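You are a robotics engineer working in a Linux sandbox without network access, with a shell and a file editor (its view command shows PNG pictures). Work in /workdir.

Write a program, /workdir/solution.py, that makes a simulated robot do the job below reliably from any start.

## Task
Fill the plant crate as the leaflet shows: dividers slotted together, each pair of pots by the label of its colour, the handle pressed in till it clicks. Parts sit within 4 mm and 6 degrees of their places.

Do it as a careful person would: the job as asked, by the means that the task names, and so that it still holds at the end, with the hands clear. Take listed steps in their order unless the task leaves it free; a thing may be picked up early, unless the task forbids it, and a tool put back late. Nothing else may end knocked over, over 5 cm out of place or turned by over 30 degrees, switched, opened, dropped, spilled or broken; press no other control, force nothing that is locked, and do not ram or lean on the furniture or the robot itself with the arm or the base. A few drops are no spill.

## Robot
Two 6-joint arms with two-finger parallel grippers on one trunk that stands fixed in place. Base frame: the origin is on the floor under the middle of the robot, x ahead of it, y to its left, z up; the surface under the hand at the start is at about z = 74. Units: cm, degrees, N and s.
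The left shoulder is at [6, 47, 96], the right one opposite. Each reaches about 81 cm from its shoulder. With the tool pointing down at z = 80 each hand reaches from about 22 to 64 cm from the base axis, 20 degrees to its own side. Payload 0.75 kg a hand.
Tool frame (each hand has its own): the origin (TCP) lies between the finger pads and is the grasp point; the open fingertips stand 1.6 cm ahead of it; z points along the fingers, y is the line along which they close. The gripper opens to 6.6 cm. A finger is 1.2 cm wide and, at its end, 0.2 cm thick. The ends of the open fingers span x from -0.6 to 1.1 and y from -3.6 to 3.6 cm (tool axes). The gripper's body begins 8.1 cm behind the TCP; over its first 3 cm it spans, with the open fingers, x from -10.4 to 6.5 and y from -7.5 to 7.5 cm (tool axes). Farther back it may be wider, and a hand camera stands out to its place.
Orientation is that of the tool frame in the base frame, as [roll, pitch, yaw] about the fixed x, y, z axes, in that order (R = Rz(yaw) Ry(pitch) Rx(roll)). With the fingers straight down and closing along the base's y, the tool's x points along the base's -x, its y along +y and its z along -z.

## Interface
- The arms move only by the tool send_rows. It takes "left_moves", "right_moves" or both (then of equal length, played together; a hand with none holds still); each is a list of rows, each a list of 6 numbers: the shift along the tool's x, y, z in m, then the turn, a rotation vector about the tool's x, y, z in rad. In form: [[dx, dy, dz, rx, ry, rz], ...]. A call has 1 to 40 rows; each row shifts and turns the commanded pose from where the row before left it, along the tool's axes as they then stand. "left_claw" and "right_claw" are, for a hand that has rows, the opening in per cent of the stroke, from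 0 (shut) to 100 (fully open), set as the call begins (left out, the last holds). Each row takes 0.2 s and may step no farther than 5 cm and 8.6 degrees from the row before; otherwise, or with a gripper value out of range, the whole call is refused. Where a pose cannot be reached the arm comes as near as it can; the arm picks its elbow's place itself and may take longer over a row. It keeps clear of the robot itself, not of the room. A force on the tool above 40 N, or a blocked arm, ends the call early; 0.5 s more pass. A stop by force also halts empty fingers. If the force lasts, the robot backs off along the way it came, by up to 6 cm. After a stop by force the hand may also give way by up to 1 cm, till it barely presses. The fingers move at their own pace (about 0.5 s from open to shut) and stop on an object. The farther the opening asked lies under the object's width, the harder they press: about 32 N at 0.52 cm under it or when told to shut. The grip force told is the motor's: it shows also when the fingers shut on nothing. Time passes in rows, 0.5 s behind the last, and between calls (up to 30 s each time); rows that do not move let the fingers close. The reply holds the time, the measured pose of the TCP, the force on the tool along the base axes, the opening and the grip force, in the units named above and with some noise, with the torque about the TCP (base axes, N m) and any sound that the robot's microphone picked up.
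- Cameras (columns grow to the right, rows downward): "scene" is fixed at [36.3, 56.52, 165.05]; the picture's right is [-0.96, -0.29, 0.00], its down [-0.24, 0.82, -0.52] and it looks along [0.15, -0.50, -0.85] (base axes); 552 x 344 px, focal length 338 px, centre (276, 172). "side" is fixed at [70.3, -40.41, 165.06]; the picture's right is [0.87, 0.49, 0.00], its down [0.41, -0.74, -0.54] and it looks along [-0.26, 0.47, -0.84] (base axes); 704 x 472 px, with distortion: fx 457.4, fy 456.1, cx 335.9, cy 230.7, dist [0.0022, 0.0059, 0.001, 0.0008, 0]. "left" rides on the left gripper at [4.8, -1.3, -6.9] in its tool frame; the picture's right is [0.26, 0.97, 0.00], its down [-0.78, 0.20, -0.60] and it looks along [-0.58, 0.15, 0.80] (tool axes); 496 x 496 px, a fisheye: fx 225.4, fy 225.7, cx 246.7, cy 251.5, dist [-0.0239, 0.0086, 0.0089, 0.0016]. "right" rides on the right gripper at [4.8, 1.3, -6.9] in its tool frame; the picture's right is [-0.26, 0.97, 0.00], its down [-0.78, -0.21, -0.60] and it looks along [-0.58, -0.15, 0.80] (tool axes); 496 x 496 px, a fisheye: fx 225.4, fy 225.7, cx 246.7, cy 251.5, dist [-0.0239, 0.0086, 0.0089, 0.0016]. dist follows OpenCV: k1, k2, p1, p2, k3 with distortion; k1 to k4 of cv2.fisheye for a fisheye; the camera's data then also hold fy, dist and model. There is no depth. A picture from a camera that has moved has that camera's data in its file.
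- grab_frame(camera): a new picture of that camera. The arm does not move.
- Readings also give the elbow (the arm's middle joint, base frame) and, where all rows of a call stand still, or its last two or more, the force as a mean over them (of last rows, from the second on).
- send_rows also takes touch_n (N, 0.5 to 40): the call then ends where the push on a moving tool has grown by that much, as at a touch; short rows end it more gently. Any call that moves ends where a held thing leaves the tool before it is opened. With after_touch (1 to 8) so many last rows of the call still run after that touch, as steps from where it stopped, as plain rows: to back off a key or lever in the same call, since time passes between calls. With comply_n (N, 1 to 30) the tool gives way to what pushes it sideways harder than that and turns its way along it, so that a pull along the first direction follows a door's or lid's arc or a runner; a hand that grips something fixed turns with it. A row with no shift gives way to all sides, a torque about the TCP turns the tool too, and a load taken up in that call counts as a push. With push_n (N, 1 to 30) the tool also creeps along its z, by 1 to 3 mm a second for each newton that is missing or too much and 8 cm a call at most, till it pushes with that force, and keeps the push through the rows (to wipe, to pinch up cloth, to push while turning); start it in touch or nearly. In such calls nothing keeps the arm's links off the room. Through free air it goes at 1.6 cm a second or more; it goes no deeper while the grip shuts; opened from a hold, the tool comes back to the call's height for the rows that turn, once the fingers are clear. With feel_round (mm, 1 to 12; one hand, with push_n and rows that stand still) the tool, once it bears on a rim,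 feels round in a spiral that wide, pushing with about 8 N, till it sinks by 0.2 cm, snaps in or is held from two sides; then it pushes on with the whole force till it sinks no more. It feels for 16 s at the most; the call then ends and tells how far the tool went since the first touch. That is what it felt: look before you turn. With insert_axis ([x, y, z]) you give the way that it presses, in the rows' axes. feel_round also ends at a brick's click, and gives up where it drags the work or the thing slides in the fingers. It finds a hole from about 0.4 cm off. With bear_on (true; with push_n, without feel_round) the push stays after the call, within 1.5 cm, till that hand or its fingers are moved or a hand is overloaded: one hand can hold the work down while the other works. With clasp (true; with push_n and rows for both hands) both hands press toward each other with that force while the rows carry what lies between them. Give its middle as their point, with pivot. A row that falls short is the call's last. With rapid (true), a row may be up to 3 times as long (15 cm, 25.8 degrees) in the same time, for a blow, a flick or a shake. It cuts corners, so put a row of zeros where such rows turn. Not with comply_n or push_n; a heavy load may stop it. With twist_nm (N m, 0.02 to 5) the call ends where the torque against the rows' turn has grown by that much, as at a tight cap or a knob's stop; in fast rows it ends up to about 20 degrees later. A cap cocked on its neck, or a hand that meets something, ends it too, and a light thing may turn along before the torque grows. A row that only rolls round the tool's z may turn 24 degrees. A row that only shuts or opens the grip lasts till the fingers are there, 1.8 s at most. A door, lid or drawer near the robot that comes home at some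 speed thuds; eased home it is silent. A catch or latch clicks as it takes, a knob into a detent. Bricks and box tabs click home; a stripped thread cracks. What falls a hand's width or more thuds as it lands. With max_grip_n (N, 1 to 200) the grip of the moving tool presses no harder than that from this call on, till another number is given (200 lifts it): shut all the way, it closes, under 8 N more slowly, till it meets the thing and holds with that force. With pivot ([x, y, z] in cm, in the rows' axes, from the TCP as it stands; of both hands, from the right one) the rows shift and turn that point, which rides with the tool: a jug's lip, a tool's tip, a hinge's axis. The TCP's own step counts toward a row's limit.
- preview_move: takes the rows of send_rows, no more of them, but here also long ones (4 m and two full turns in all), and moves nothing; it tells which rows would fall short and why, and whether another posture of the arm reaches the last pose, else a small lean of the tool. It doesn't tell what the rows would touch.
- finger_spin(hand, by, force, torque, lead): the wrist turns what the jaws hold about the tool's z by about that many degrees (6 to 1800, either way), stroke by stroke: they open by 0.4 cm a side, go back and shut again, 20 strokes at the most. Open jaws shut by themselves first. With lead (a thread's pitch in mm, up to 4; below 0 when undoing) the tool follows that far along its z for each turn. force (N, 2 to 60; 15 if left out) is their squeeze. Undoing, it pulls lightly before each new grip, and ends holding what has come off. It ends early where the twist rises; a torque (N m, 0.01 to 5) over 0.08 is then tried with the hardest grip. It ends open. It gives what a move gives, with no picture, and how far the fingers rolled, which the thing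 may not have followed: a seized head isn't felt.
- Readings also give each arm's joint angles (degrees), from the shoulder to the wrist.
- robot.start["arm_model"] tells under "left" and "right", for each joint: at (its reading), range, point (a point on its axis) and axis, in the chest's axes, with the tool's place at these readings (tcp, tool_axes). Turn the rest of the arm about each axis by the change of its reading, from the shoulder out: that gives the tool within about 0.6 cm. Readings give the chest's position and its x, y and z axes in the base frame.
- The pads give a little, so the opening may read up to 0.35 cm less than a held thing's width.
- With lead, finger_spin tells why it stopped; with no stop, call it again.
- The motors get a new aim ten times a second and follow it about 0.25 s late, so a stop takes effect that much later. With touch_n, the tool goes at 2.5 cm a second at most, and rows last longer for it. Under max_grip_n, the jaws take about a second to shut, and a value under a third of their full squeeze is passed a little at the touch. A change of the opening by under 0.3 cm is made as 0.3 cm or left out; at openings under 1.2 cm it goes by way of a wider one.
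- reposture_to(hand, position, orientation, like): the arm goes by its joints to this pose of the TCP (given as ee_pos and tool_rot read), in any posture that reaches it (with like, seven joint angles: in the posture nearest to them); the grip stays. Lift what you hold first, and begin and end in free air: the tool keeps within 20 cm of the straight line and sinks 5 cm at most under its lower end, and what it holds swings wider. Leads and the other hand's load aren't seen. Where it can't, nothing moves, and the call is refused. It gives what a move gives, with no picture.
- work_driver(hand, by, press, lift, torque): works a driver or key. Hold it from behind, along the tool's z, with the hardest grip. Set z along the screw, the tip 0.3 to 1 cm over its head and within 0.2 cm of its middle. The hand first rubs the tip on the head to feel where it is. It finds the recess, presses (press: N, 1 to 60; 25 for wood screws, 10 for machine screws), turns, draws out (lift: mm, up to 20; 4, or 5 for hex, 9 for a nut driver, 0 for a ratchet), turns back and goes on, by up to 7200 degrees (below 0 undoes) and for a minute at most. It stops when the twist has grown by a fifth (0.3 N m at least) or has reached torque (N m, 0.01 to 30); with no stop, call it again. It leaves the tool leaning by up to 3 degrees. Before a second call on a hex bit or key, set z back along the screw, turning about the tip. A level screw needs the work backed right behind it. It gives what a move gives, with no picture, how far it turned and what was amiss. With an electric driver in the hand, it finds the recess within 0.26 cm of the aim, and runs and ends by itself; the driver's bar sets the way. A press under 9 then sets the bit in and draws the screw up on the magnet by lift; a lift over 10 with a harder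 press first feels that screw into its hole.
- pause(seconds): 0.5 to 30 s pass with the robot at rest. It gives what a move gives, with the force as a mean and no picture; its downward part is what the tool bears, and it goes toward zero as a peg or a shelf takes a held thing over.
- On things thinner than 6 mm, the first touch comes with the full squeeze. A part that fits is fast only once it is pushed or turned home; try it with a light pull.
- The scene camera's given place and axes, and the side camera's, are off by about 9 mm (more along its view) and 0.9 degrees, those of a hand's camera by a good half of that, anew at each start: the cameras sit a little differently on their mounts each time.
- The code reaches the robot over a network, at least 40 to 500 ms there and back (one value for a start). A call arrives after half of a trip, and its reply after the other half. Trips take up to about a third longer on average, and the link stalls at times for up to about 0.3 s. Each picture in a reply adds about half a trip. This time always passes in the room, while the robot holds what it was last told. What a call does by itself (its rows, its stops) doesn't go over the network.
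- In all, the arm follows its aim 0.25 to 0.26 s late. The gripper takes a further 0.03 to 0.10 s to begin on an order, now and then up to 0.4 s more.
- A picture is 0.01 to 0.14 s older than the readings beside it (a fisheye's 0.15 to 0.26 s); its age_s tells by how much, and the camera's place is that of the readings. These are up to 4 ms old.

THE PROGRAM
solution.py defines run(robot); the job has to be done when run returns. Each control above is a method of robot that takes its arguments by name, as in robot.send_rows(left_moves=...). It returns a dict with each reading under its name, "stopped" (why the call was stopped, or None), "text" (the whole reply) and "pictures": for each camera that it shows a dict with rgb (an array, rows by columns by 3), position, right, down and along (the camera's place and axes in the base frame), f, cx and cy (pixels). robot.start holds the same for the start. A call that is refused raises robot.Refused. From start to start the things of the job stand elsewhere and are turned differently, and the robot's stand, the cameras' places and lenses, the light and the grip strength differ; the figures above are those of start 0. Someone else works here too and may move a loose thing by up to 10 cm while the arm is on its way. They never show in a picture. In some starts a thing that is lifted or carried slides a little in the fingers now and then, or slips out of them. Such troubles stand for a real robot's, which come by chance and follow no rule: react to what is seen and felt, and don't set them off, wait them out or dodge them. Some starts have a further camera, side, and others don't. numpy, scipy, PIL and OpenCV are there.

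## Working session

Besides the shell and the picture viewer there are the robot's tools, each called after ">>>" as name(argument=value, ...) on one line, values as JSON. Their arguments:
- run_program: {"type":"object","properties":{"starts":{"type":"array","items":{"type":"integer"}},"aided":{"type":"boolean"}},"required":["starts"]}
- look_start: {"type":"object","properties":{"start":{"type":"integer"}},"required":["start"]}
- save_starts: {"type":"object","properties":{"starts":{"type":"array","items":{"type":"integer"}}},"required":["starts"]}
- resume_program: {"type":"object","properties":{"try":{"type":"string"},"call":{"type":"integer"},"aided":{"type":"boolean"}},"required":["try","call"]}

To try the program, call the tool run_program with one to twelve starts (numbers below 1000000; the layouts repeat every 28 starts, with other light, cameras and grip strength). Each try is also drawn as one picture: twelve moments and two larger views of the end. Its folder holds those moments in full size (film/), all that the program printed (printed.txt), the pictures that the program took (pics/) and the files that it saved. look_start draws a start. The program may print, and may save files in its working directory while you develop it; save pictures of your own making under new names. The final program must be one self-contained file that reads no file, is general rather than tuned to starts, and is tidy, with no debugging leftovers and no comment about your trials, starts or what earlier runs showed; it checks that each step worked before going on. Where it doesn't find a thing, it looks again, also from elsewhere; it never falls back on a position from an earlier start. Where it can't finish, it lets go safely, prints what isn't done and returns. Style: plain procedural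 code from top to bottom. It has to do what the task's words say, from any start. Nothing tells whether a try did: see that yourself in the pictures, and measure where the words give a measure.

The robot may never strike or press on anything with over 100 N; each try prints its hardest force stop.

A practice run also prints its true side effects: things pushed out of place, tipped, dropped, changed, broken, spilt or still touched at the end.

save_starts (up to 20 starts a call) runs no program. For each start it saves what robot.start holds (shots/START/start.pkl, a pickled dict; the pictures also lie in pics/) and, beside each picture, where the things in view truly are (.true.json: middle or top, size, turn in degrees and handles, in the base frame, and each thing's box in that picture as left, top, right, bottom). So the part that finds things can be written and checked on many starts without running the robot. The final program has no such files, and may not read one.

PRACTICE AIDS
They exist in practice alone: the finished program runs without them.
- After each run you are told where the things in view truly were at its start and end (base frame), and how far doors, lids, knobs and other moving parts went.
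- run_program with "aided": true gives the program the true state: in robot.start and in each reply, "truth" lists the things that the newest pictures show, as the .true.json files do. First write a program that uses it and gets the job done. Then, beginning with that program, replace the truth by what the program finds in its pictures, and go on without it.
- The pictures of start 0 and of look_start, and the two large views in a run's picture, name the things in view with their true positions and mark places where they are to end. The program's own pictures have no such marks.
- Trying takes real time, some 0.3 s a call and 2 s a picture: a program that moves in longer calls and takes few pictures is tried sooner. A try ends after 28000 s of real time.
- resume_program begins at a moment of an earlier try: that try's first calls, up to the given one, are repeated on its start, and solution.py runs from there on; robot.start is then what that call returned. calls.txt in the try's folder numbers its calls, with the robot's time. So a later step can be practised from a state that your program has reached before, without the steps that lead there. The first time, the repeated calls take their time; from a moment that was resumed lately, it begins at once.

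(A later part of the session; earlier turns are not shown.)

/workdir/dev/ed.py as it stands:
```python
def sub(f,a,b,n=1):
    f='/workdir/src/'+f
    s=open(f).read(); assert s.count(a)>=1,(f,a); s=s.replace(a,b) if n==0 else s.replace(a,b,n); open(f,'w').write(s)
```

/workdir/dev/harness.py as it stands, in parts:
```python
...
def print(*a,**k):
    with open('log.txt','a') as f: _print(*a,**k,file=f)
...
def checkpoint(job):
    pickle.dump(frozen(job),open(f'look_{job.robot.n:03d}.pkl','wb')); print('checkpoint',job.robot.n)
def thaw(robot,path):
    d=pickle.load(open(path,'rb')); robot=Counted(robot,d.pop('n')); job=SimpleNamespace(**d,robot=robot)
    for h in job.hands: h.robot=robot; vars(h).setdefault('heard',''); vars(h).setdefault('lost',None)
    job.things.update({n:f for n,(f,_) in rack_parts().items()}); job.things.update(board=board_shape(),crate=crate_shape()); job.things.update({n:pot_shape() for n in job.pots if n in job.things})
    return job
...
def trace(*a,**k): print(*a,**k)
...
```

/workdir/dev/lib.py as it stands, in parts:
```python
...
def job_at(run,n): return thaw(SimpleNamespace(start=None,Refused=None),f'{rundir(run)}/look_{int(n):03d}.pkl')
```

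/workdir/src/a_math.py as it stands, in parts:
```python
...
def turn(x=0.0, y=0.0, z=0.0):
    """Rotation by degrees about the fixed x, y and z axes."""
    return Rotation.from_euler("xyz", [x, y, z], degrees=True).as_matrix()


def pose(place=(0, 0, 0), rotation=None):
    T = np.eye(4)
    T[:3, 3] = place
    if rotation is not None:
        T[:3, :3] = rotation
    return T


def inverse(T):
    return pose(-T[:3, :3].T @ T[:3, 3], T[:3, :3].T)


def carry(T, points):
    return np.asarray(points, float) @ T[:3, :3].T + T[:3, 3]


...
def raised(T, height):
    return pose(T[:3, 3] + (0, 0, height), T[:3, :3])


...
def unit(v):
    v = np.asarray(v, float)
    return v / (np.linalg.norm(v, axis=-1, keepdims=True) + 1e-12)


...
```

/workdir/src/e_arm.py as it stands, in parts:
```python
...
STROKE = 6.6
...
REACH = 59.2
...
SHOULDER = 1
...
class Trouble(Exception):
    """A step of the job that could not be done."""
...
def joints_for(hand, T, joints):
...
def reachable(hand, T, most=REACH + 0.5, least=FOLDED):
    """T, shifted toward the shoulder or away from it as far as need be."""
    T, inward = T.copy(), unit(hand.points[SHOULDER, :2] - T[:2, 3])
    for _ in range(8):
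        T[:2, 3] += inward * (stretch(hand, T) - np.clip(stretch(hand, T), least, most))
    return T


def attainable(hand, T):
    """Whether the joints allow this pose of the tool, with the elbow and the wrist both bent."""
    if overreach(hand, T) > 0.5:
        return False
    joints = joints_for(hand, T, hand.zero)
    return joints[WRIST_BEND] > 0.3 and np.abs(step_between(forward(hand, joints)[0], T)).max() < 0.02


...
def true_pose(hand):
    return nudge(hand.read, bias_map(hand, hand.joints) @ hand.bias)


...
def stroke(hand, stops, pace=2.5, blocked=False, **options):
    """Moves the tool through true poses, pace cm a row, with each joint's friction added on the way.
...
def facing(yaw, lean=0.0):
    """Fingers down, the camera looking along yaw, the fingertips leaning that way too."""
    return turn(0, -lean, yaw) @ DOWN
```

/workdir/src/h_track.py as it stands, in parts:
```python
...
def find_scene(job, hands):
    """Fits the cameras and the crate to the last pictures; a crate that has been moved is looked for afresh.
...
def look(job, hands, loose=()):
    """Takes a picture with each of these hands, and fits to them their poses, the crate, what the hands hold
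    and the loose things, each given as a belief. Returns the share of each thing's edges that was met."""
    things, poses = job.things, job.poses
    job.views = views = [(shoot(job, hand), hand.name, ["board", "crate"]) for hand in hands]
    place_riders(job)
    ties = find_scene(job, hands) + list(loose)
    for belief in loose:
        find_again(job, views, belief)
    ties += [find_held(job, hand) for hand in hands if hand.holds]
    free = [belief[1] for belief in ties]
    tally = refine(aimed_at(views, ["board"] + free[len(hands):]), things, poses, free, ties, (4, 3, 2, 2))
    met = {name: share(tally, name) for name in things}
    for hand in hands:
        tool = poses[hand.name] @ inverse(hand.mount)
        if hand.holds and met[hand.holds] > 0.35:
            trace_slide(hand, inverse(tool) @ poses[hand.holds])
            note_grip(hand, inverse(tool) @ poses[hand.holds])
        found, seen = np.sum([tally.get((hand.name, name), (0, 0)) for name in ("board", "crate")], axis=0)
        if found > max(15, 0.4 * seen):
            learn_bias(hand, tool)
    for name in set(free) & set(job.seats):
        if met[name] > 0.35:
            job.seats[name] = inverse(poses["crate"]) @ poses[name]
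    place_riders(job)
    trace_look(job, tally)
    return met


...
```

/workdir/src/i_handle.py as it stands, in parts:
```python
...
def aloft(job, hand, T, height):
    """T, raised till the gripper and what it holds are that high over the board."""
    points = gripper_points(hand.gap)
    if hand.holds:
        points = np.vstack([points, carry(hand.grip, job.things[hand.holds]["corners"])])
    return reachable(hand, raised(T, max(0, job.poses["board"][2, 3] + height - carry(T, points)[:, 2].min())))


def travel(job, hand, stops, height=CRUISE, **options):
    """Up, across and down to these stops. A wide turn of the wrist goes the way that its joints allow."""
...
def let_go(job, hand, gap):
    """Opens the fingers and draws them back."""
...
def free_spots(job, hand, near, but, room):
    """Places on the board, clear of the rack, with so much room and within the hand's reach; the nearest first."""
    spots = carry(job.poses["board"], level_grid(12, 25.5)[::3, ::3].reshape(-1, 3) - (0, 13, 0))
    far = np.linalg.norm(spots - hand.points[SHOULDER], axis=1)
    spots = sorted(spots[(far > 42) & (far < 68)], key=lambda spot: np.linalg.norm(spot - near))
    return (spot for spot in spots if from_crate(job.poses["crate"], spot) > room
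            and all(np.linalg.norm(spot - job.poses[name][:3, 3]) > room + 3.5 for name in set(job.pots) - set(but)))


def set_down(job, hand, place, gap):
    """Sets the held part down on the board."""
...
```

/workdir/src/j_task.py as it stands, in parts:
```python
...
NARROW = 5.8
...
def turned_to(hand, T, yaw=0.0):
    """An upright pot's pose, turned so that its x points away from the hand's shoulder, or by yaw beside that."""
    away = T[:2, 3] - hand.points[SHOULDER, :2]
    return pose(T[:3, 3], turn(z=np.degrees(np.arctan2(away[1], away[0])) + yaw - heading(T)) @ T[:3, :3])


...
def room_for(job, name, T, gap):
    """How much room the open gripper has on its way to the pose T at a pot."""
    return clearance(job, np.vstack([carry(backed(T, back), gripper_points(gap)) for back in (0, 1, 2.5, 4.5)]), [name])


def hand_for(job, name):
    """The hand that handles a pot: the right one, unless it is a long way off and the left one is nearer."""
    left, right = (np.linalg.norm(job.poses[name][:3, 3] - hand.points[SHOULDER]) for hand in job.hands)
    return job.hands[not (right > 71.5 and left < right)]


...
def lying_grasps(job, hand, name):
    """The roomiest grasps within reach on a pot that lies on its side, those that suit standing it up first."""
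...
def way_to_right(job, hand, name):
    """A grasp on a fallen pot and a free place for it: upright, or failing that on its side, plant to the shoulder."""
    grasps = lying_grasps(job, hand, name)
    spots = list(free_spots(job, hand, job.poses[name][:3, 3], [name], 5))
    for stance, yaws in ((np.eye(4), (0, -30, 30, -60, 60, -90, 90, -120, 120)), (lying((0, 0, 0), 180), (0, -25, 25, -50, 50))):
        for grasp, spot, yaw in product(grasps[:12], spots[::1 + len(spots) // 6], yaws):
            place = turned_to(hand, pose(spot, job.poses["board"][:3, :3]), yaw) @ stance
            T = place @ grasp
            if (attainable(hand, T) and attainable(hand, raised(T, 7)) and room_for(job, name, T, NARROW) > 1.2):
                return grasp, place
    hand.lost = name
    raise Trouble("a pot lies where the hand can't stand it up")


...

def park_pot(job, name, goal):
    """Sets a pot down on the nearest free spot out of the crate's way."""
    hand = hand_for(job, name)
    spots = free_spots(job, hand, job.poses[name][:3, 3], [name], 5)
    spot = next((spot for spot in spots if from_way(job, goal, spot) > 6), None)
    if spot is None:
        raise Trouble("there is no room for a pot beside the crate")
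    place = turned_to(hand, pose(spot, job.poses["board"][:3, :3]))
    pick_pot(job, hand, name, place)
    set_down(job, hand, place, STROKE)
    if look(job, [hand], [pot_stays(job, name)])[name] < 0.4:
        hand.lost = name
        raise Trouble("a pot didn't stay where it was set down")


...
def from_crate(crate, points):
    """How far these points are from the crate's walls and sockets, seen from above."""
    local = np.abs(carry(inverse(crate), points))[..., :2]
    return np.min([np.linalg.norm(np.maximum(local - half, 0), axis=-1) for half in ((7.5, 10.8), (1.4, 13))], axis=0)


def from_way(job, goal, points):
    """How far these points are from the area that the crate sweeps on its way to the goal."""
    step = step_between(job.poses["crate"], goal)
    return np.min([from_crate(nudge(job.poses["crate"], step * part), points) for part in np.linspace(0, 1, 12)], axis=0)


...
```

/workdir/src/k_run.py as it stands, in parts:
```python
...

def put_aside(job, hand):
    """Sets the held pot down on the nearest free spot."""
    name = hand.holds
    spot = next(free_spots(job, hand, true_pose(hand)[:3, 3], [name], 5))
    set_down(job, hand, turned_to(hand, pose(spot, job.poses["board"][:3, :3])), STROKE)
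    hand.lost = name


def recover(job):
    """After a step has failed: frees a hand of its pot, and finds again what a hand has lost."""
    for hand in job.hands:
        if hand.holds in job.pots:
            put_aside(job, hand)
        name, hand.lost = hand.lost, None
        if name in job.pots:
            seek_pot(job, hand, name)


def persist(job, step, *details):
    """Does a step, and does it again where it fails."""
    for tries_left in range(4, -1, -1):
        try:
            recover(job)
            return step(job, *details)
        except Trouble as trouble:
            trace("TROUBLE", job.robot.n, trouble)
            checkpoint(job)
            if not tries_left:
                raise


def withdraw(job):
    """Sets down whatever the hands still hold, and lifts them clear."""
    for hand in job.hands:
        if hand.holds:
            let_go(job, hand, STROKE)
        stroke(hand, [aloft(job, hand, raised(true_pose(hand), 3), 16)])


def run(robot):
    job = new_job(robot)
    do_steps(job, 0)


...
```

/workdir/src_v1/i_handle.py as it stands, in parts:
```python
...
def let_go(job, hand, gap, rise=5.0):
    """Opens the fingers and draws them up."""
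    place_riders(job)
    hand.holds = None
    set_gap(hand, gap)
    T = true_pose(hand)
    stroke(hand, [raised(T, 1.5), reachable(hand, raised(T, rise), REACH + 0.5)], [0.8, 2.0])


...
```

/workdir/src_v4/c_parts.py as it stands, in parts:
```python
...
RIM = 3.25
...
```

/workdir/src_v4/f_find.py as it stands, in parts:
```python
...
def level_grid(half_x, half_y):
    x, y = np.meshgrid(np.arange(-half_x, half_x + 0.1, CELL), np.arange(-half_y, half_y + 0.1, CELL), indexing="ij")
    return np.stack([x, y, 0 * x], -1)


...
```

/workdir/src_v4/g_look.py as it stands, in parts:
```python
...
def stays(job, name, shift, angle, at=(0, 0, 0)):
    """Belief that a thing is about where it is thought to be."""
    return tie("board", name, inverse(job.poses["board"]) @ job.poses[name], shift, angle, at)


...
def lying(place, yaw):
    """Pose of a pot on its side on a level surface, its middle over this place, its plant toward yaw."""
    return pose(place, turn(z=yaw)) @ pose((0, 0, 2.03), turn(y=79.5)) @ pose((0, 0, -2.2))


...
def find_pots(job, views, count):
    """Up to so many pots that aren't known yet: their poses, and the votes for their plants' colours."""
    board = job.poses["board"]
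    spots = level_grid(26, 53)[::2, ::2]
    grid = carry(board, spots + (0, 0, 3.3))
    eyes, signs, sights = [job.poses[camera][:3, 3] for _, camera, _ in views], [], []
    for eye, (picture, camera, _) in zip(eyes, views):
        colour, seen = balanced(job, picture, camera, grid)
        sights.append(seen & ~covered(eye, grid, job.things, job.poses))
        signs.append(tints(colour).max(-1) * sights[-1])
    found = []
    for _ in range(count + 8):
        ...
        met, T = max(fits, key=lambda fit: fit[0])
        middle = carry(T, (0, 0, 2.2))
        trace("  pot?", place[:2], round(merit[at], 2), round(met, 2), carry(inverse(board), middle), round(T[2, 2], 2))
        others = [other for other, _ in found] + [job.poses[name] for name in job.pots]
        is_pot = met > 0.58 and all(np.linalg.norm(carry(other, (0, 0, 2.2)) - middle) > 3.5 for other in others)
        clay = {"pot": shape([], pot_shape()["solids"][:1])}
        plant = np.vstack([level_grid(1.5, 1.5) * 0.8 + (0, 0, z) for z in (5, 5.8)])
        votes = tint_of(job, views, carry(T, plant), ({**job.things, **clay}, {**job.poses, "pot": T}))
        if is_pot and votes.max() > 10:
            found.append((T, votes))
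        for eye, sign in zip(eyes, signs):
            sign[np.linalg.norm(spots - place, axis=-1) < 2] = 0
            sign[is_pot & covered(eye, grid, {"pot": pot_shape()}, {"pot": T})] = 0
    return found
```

```bash
cd /workdir/dev; python3 - <<'E'
from ed import sub
sub('g_look.py',"spots = level_grid(26, 53)[::2, ::2]","spots = level_grid(30, 60)[::2, ::2]")
sub('g_look.py',"if is_pot and votes.max() > 10:","if is_pot and (votes.max() > 10 or T[2, 2] < 0.9):")
sub('h_track.py','''    ties = find_scene(job, hands) + list(loose)
''','''    before = {belief[1]: poses[belief[1]] for belief in loose}
    ties = find_scene(job, hands) + list(loose)
''')
sub('h_track.py','''    for name in set(free) & set(job.seats):
        if met[name] > 0.35:
            job.seats[name] = inverse(poses["crate"]) @ poses[name]
''','''    for name in before:
        if met[name] < 0.35:
            poses[name] = before[name]
        elif name in job.seats:
            job.seats[name] = inverse(poses["crate"]) @ poses[name]
''')
s=open('/workdir/src/k_run.py').read()
a=s.index('def put_aside(');b=s.index('def run(')
s=s[:a]+'''def put_aside(job, hand):
    """Sets the held pot down on the nearest free spot."""
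    name = hand.holds
    set_down(job, hand, standing_place(job, hand, name, true_pose(hand)[:3, 3]), STROKE)
    hand.lost = name


def seek_part(job, hand, name):
    """Looks for a divider, a label or the handle from farther off, and from several sides."""
    for yaw in (0, -40, -80):
        over = pose(job.poses[name][:3, 3], turn(z=yaw)) @ pose((-8, 0, 19), facing(0, 20))
        travel(job, hand, [reachable(hand, over, REACH)], gap=STROKE)
        if look(job, [hand], [stays(job, name, (0.6, 0.6, 0.2), 3)])[name] > 0.5:
            return
    raise Trouble(f"the {name} is not to be found")


def recover(job):
    """After a step has failed: frees a hand of its pot, and finds again what a hand has lost."""
    for hand in job.hands:
        if hand.holds in job.pots:
            put_aside(job, hand)
        name, hand.lost = hand.lost, None
        if name:
            (seek_pot if name in job.pots else seek_part)(job, hand, name)


def persist(job, step, *details):
    """Does a step, and does it again where it fails."""
    for tries_left in range(4, -1, -1):
        try:
            recover(job)
            return step(job, *details)
        except (Trouble, job.robot.Refused) as trouble:
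            trace("TROUBLE", job.robot.n, trouble)
            checkpoint(job)
            if not tries_left:
                raise


def withdraw(job, hand):
    """Lowers what a hand still holds onto the crate or the board, lets go, and lifts the hand clear."""
    if hand.holds:
        corners = carry(true_pose(hand) @ hand.grip, job.things[hand.holds]["corners"])
        floor = job.poses["board"][2, 3] + RIM * (from_crate(job.poses["crate"], corners).min() == 0)
        name, hand.holds = hand.holds, None
        stroke(hand, [raised(true_pose(hand), min(0, floor - corners[:, 2].min()))], 0.5, True, touch_n=10)
        let_go(job, hand, STROKE)
    stroke(hand, [aloft(job, hand, raised(true_pose(hand), 3), 16)], blocked=True)


'''+s[b:]
s=s.replace("    withdraw(job)\n","    for hand in job.hands:\n        withdraw(job, hand)\n").replace("        name, hand.holds = hand.holds, None\n        stroke","        hand.holds = None\n        stroke")
open('/workdir/src/k_run.py','w').write(s)
sub('j_task.py','''def park_pot(job, name, goal):
    """Sets a pot down on the nearest free spot out of the crate's way."""
    hand = hand_for(job, name)
    spots = free_spots(job, hand, job.poses[name][:3, 3], [name], 5)
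    spot = next((spot for spot in spots if from_way(job, goal, spot) > 6), None)
    if spot is None:
        raise Trouble("there is no room for a pot beside the crate")
    place = turned_to(hand, pose(spot, job.poses["board"][:3, :3]))
''','''def standing_place(job, hand, name, near, goal=None):
    """The nearest free place for a pot that is also out of the crate's way to its goal."""
    for spot in free_spots(job, hand, near, [name], 5):
        if goal is None or from_way(job, goal, spot) > 6:
            return turned_to(hand, pose(spot, job.poses["board"][:3, :3]))
    raise Trouble("there is no room for a pot beside the crate")


def park_pot(job, name, goal):
    """Takes a pot out of the crate's way."""
    hand = hand_for(job, name)
    place = standing_place(job, hand, name, job.poses[name][:3, 3], goal)
''')
sub('i_handle.py',"    return (spot for spot in spots if from_crate","    return [spot for spot in spots if from_crate")
sub('i_handle.py',"for name in set(job.pots) - set(but)))","for name in set(job.pots) - set(but))]")
sub('j_task.py',"spots = list(free_spots(job, hand, job.poses[name][:3, 3], [name], 5))","spots = free_spots(job, hand, job.poses[name][:3, 3], [name], 5)")
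sub('j_task.py',"if (attainable(hand, T) and attainable(hand, raised(T, 7)) and room_for(job, name, T, NARROW) > 1.2):","if attainable(hand, T) and attainable(hand, raised(T, 7)) and room_for(job, name, T, NARROW) > 1.2:")
E
sed -i "s/vars(h).setdefault('lost',None)/vars(h).setdefault('lost',None); vars(h).setdefault('adrift',0)/" harness.py
cat > t_lying.py <<'E'
from lib import *
import sys
job=job_at(sys.argv[1],sys.argv[2]); L,R=job.hands
print(job.poses['board'][:3,3],list(job.pots))
for place in ((2,-47,-1.2),(13,-33,0),(20,-25,-1.2),(-14,-36,0),(-8,-18,0),(10,0,0)):
  for yaw in range(0,360,45):
    job.poses['pot 6']=job.poses['board']@lying(np.array(place),yaw); t=time.time(); print(place,yaw,end=' ')
    h=hand_for(job,'pot 6')
    try:
        g,P=way_to_right(job,h,'pot 6'); T=job.poses['pot 6']@g
        print(h.name,'slant',np.degrees(np.arccos(-g[2,2])).round(),'room',round(room_for(job,'pot 6',T,NARROW),1),np.degrees(joints_for(h,T,h.zero)).round(),'->',carry(inverse(job.poses['board']),P[:3,3]).round(),'UP' if P[2,2]>.9 else 'lie',np.degrees(joints_for(h,P@g,h.zero)).round(),round(time.time()-t,1))
    except Trouble as e: print(e,round(time.time()-t,1))
E
python3 t_lying.py 032_6 193
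```

```text
[47.77  4.23 75.07] ['pot 1', 'pot 2', 'pot 4', 'pot 5', 'pot 6', 'pot 3']
(2, -47, -1.2) 0 right slant 47.0 room 0.8 [  4.  61.  52.   2. 100.   4.] -> [  0. -38.   0.] UP [  31.   26.  128. -110.   33.  146.] 0.9
(2, -47, -1.2) 45 right slant 47.0 room 0.8 [ 14.  56.  63. -16.  90. -27.] -> [  0. -38.   0.] UP [  31.   26.  128. -110.   33.  146.] 0.8
(2, -47, -1.2) 90 right slant 47.0 room 0.8 [ 22.  43.  89. -33.  65. -49.] -> [  1. -38.   0.] UP [  30.   27.  125. -108.   32.  143.] 0.9
(2, -47, -1.2) 135 right slant 47.0 room 0.8 [ 21.  31. 116. -60.  35. -62.] -> [  3. -38.  -0.] UP [  29.   29.  122. -106.   31.  140.] 0.9
(2, -47, -1.2) 180 right slant 68.0 room 0.8 [   6.   27.  114.   -3.   27. -171.] -> [  7. -39.   2.] lie [  19.   32.  102.   -9.   36. -145.] 4.3
(2, -47, -1.2) 225 right slant 47.0 room 0.8 [ -8.  29. 121.  71.  27.  63.] -> [  3. -38.  -0.] UP [  29.   29.  122. -106.   31.  140.] 0.8
(2, -47, -1.2) 270 right slant 47.0 room 0.8 [-11.  40.  97.  39.  58.  53.] -> [  1. -38.   0.] UP [  30.   27.  125. -108.   32.  143.] 0.8
(2, -47, -1.2) 315 right slant 47.0 room 0.8 [-5. 53. 69. 20. 85. 33.] -> [  0. -38.   0.] UP [  31.   26.  128. -110.   33.  146.] 0.9
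(13, -33, 0) 0 right slant 82.0 room 2.0 [18. 62. 41. -1. 75. 18.] -> [ 13. -33.   2.] lie [  20.   51.   63.    1.   68. -155.] 3.3
(13, -33, 0) 45 right slant 82.0 room 2.0 [ 19.  62.  41.   1.  75. -26.] -> [ 14. -34.   2.] lie [  18.   53.   58.    1.   71. -155.] 2.7
(13, -33, 0) 90 right slant 54.0 room 1.4 [ 30.  66.  38. -28.  82. -50.] -> [ 12. -36.  -0.] UP [ 31.  43.  95. -85.  43. 125.] 0.4
(13, -33, 0) 135 right slant 47.0 room 2.0 [ 31.  52.  69. -38.  58. -83.] -> [ 12. -34.   0.] UP [ 28.  40.  98. -84.  28. 113.] 0.5
(13, -33, 0) 180 right slant 47.0 room 2.0 [  24.   39.   94.  -38.   20. -123.] -> [ 12. -32.   0.] UP [ 29.  40.  97. -83.  28. 112.] 0.5
(13, -33, 0) 225 right slant 47.0 room 2.0 [ 11.  41.  91.  43.  26. 111.] -> [ 12. -31.   0.] UP [ 30.  41.  95. -82.  28. 110.] 0.4
(13, -33, 0) 270 right slant 47.0 room 2.0 [ 5. 55. 61. 36. 65. 79.] -> [ 12. -31.   0.] UP [ 30.  41.  95. -82.  28. 110.] 0.5
(13, -33, 0) 315 right slant 61.0 room 1.4 [ 9. 64. 39. 22. 80. 46.] -> [ 12. -31.   0.] UP [  29.   42.  106. -136.   34.  155.] 0.4
(20, -25, -1.2) 0 right slant 110.0 room 0.7 [ 26.  68.  36. -17.  49.  35.] -> [  4. -26.   2.] lie [ 31.  64.  42. -11. 102. 159.] 1.1
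(20, -25, -1.2) 45 right slant 110.0 room 0.7 [ 20.  68.  37.  17.  48. -33.] -> [  4. -28.   2.] lie [ 30.  62.  47. -11. 100. 159.] 0.8
(20, -25, -1.2) 90 a pot lies where the hand can't stand it up 0.1
(20, -25, -1.2) 135 a pot lies where the hand can't stand it up 0.1
(20, -25, -1.2) 180 right slant 47.0 room 0.8 [  28.   58.   59.  -25.   37. -135.] -> [ 12. -25.  -0.] UP [ 35.  44.  88. -75.  29. 102.] 0.2
(20, -25, -1.2) 225 right slant 47.0 room 0.8 [ 18.  57.  60.  25.  36. 136.] -> [ 12. -24.   0.] UP [ 36.  45.  86. -73.  29. 100.] 0.2
(20, -25, -1.2) 270 a pot lies where the hand can't stand it up 0.1
(20, -25, -1.2) 315 a pot lies where the hand can't stand it up 0.1
(-14, -36, 0) 0 right slant 47.0 room 2.0 [ 21.  37. 100.  11.  75.  15.] -> [-11. -32.  -0.] UP [  49.   20.  143. -117.   38.  160.] 0.7
(-14, -36, 0) 45 right slant 47.0 room 2.0 [34. 38. 97. -6. 77. -8.] -> [-11. -32.  -0.] UP [  49.   20.  143. -117.   38.  160.] 0.7
(-14, -36, 0) 90 right slant 47.0 room 2.0 [ 46.  32. 110. -24.  65. -29.] -> [ -9. -34.  -0.] UP [  45.   21.  142. -117.   37.  159.] 0.7
(-14, -36, 0) 135 right slant 47.0 room 2.0 [ 53.  22. 130. -50.  44. -40.] -> [ -9. -34.  -0.] UP [  45.   21.  142. -117.   37.  159.] 0.8
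(-14, -36, 0) 180 right slant 47.0 room 1.3 [ 51.  16. 145. -84.  31. 124.] -> [ -9. -34.  -0.] UP [ 20.  20. 148. 154.  36.   7.] 1.0
(-14, -36, 0) 225 right slant 54.0 room 1.3 [ 13.  13. 147.  84.  22.  73.] -> [-11. -32.  -0.] UP [  56.   26.  139. -102.   49.  162.] 0.6
(-14, -36, 0) 270 right slant 47.0 room 2.0 [  5.  20. 137.  61.  38.  41.] -> [-11. -32.  -0.] UP [  49.   20.  143. -117.   38.  160.] 0.7
(-14, -36, 0) 315 right slant 47.0 room 2.0 [  9.  29. 115.  31.  60.  33.] -> [-11. -32.  -0.] UP [  49.   20.  143. -117.   38.  160.] 0.8
(-8, -18, 0) 0 right slant 47.0 room 1.1 [33. 57. 58. 25. 89. 21.] -> [-11. -20.  -0.] UP [  54.   25.  132. -135.   28.  157.] 0.7
(-8, -18, 0) 45 a pot lies where the hand can't stand it up 0.6
(-8, -18, 0) 90 right slant 89.0 room 0.7 [ 43.  37.  92.  10.  46. -53.] -> [ -7. -19.   2.] lie [ 43.  38.  88.  -4.  62. 158.] 3.7
(-8, -18, 0) 135 right slant 75.0 room 1.0 [ 49.  33. 100. -10.  36. -76.] -> [ -4. -19.   2.] lie [ 35.  33.  99.  17.  45. 165.] 3.4
(-8, -18, 0) 180 right slant 40.0 room 0.0 [  57.   30.  124. -116.   26.    0.] -> [ -5. -19.  -0.] UP [  30.   31.  110.   74.   29. -112.] 0.7
(-8, -18, 0) 225 right slant 61.0 room 1.4 [ 39.  29. 111.  30.  25. 153.] -> [ -5. -19.  -0.] UP [  21.   41.  108.   92.   54. -144.] 0.9
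(-8, -18, 0) 270 right slant 47.0 room 2.0 [ 31.  32. 110.  57.  33.  73.] -> [ -8. -20.   0.] UP [  55.   28.  123. -106.   31.  141.] 0.7
(-8, -18, 0) 315 right slant 47.0 room 2.0 [29. 45. 83. 34. 66. 56.] -> [ -9. -21.   0.] UP [  57.   27.  126. -108.   32.  144.] 0.8
(10, 0, 0) 0 a pot lies where the hand can't stand it up 0.7
(10, 0, 0) 45 a pot lies where the hand can't stand it up 1.6
(10, 0, 0) 90 left slant 40.0 room 1.3 [ 28.  68.  38.  40.  60. -78.] -> [ 6.  1. -0.] UP [ 34.  51.  71.  45.  33. 109.] 0.2
(10, 0, 0) 135 left slant 47.0 room 1.5 [ 38.  54.  63.   7.  31. -12.] -> [8. 2. 0.] UP [31. 50. 75. 65. 30. 90.] 0.2
(10, 0, 0) 180 left slant 40.0 room 1.2 [ 49.  61.  53. -42.  46.  73.] -> [6. 7. 0.] UP [29. 44. 84. 54. 29. 99.] 0.5
(10, 0, 0) 225 a pot lies where the hand can't stand it up 2.1
(10, 0, 0) 270 a pot lies where the hand can't stand it up 0.5
(10, 0, 0) 315 a pot lies where the hand can't stand it up 0.7
```

```bash
cd /workdir/dev; python3 - <<'E'
from ed import sub
sub('j_task.py','''    grasps = lying_grasps(job, hand, name)
    spots = free_spots(job, hand, job.poses[name][:3, 3], [name], 5)
''','''    grasps, shoulder = lying_grasps(job, hand, name), hand.points[SHOULDER]
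    spots = free_spots(job, hand, shoulder + 66 * unit(job.poses[name][:3, 3] - shoulder), [name], 5)
''')
E
python3 t_lying.py 032_6 193 | cut -c1-150 | sed -n '2,17p;26,41p'; cd ..; ./mk.sh
```

```text
(2, -47, -1.2) 0 right slant 47.0 room 0.8 [  4.  61.  52.   2. 100.   4.] -> [ 12. -38.  -0.] UP [ 23.  38. 101. -87.  28. 117.] 0.9
(2, -47, -1.2) 45 right slant 47.0 room 0.8 [ 14.  56.  63. -16.  90. -27.] -> [ 12. -38.  -0.] UP [ 23.  38. 101. -87.  28. 117.] 0.8
(2, -47, -1.2) 90 right slant 47.0 room 0.8 [ 22.  43.  89. -33.  65. -49.] -> [ 12. -38.  -0.] UP [ 23.  38. 101. -87.  28. 117.] 0.9
(2, -47, -1.2) 135 right slant 47.0 room 0.8 [ 21.  31. 116. -60.  35. -62.] -> [ 12. -38.  -0.] UP [ 23.  38. 101. -87.  28. 117.] 1.0
(2, -47, -1.2) 180 right slant 68.0 room 0.8 [   6.   27.  114.   -3.   27. -171.] -> [ 14. -39.   2.] lie [  16.   42.   81.   -7.   47. -148.] 3.6
(2, -47, -1.2) 225 right slant 47.0 room 0.8 [ -8.  29. 121.  71.  27.  63.] -> [ 12. -38.  -0.] UP [ 23.  38. 101. -87.  28. 117.] 0.8
(2, -47, -1.2) 270 right slant 47.0 room 0.8 [-11.  40.  97.  39.  58.  53.] -> [ 12. -38.  -0.] UP [ 23.  38. 101. -87.  28. 117.] 0.9
(2, -47, -1.2) 315 right slant 47.0 room 0.8 [-5. 53. 69. 20. 85. 33.] -> [ 12. -38.  -0.] UP [ 23.  38. 101. -87.  28. 117.] 1.0
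(13, -33, 0) 0 right slant 82.0 room 2.0 [18. 62. 41. -1. 75. 18.] -> [ 14. -31.   2.] lie [  21.   56.   54.    1.   73. -155.] 3.2
(13, -33, 0) 45 right slant 82.0 room 2.0 [ 19.  62.  41.   1.  75. -26.] -> [ 14. -33.   2.] lie [  20.   54.   56.    1.   72. -155.] 3.3
(13, -33, 0) 90 right slant 54.0 room 1.4 [ 30.  66.  38. -28.  82. -50.] -> [ 12. -34.   0.] UP [ 32.  44.  94. -84.  42. 124.] 0.5
(13, -33, 0) 135 right slant 47.0 room 2.0 [ 31.  52.  69. -38.  58. -83.] -> [ 12. -34.   0.] UP [ 28.  40.  98. -84.  28. 113.] 0.5
(13, -33, 0) 180 right slant 47.0 room 2.0 [  24.   39.   94.  -38.   20. -123.] -> [ 12. -32.   0.] UP [ 29.  40.  97. -83.  28. 112.] 0.5
(13, -33, 0) 225 right slant 47.0 room 2.0 [ 11.  41.  91.  43.  26. 111.] -> [ 12. -31.   0.] UP [ 30.  41.  95. -82.  28. 110.] 0.4
(13, -33, 0) 270 right slant 47.0 room 2.0 [ 5. 55. 61. 36. 65. 79.] -> [ 12. -30.   0.] UP [ 32.  42.  94. -80.  28. 108.] 0.5
(13, -33, 0) 315 right slant 61.0 room 1.4 [ 9. 64. 39. 22. 80. 46.] -> [ 12. -30.   0.] UP [  30.   42.  104. -136.   33.  154.] 0.5
(-14, -36, 0) 0 right slant 47.0 room 2.0 [ 21.  37. 100.  11.  75.  15.] -> [  6. -24.   0.] UP [ 40.  38. 101. -87.  28. 117.] 0.8
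(-14, -36, 0) 45 right slant 47.0 room 2.0 [34. 38. 97. -6. 77. -8.] -> [  8. -25.   0.] UP [ 38.  39. 100. -86.  28. 115.] 0.7
(-14, -36, 0) 90 right slant 47.0 room 2.0 [ 46.  32. 110. -24.  65. -29.] -> [  9. -28.   0.] UP [ 35.  39. 100. -86.  28. 115.] 0.8
(-14, -36, 0) 135 right slant 47.0 room 2.0 [ 53.  22. 130. -50.  44. -40.] -> [  9. -26.   0.] UP [ 36.  40.  98. -84.  28. 113.] 0.9
(-14, -36, 0) 180 right slant 47.0 room 1.3 [ 51.  16. 145. -84.  31. 124.] -> [  9. -25.  -0.] UP [15. 44. 90. 71. 39. 70.] 1.1
(-14, -36, 0) 225 right slant 54.0 room 1.3 [ 13.  13. 147.  84.  22.  73.] -> [  8. -22.  -0.] UP [  24.   40.  104.  124.   25. -142.] 0.7
(-14, -36, 0) 270 right slant 47.0 room 2.0 [  5.  20. 137.  61.  38.  41.] -> [  6. -21.  -0.] UP [ 43.  40.  97. -83.  28. 112.] 0.8
(-14, -36, 0) 315 right slant 47.0 room 2.0 [  9.  29. 115.  31.  60.  33.] -> [  6. -21.  -0.] UP [ 43.  40.  97. -83.  28. 112.] 0.9
(-8, -18, 0) 0 right slant 47.0 room 1.1 [33. 57. 58. 25. 89. 21.] -> [ 3. -7. -0.] UP [ 34.  53.  70.  60.  42. -94.] 0.8
(-8, -18, 0) 45 a pot lies where the hand can't stand it up 0.7
(-8, -18, 0) 90 right slant 89.0 room 0.7 [ 43.  37.  92.  10.  46. -53.] -> [ -5. -20.   2.] lie [ 40.  39.  88.  -4.  62. 158.] 3.3
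(-8, -18, 0) 135 right slant 75.0 room 1.0 [ 49.  33. 100. -10.  36. -76.] -> [  5. -10.   2.] lie [  43.   53.   59.    5.   56. -129.] 3.9
(-8, -18, 0) 180 right slant 40.0 room 0.0 [  57.   30.  124. -116.   26.    0.] -> [  3. -10.   0.] UP [ 34.  47.  77.  51.  36. -82.] 0.7
(-8, -18, 0) 225 right slant 61.0 room 1.4 [ 39.  29. 111.  30.  25. 153.] -> [  6. -19.  -0.] UP [  39.   41.  107. -150.   31.  162.] 0.9
(-8, -18, 0) 270 right slant 47.0 room 2.0 [ 31.  32. 110.  57.  33.  73.] -> [ 3. -7. -0.] UP [ 31.  62.  51.  52.  63. -97.] 0.7
(-8, -18, 0) 315 right slant 47.0 room 2.0 [29. 45. 83. 34. 66. 56.] -> [ 3. -7. -0.] UP [ 31.  62.  51.  52.  63. -97.] 0.8
```

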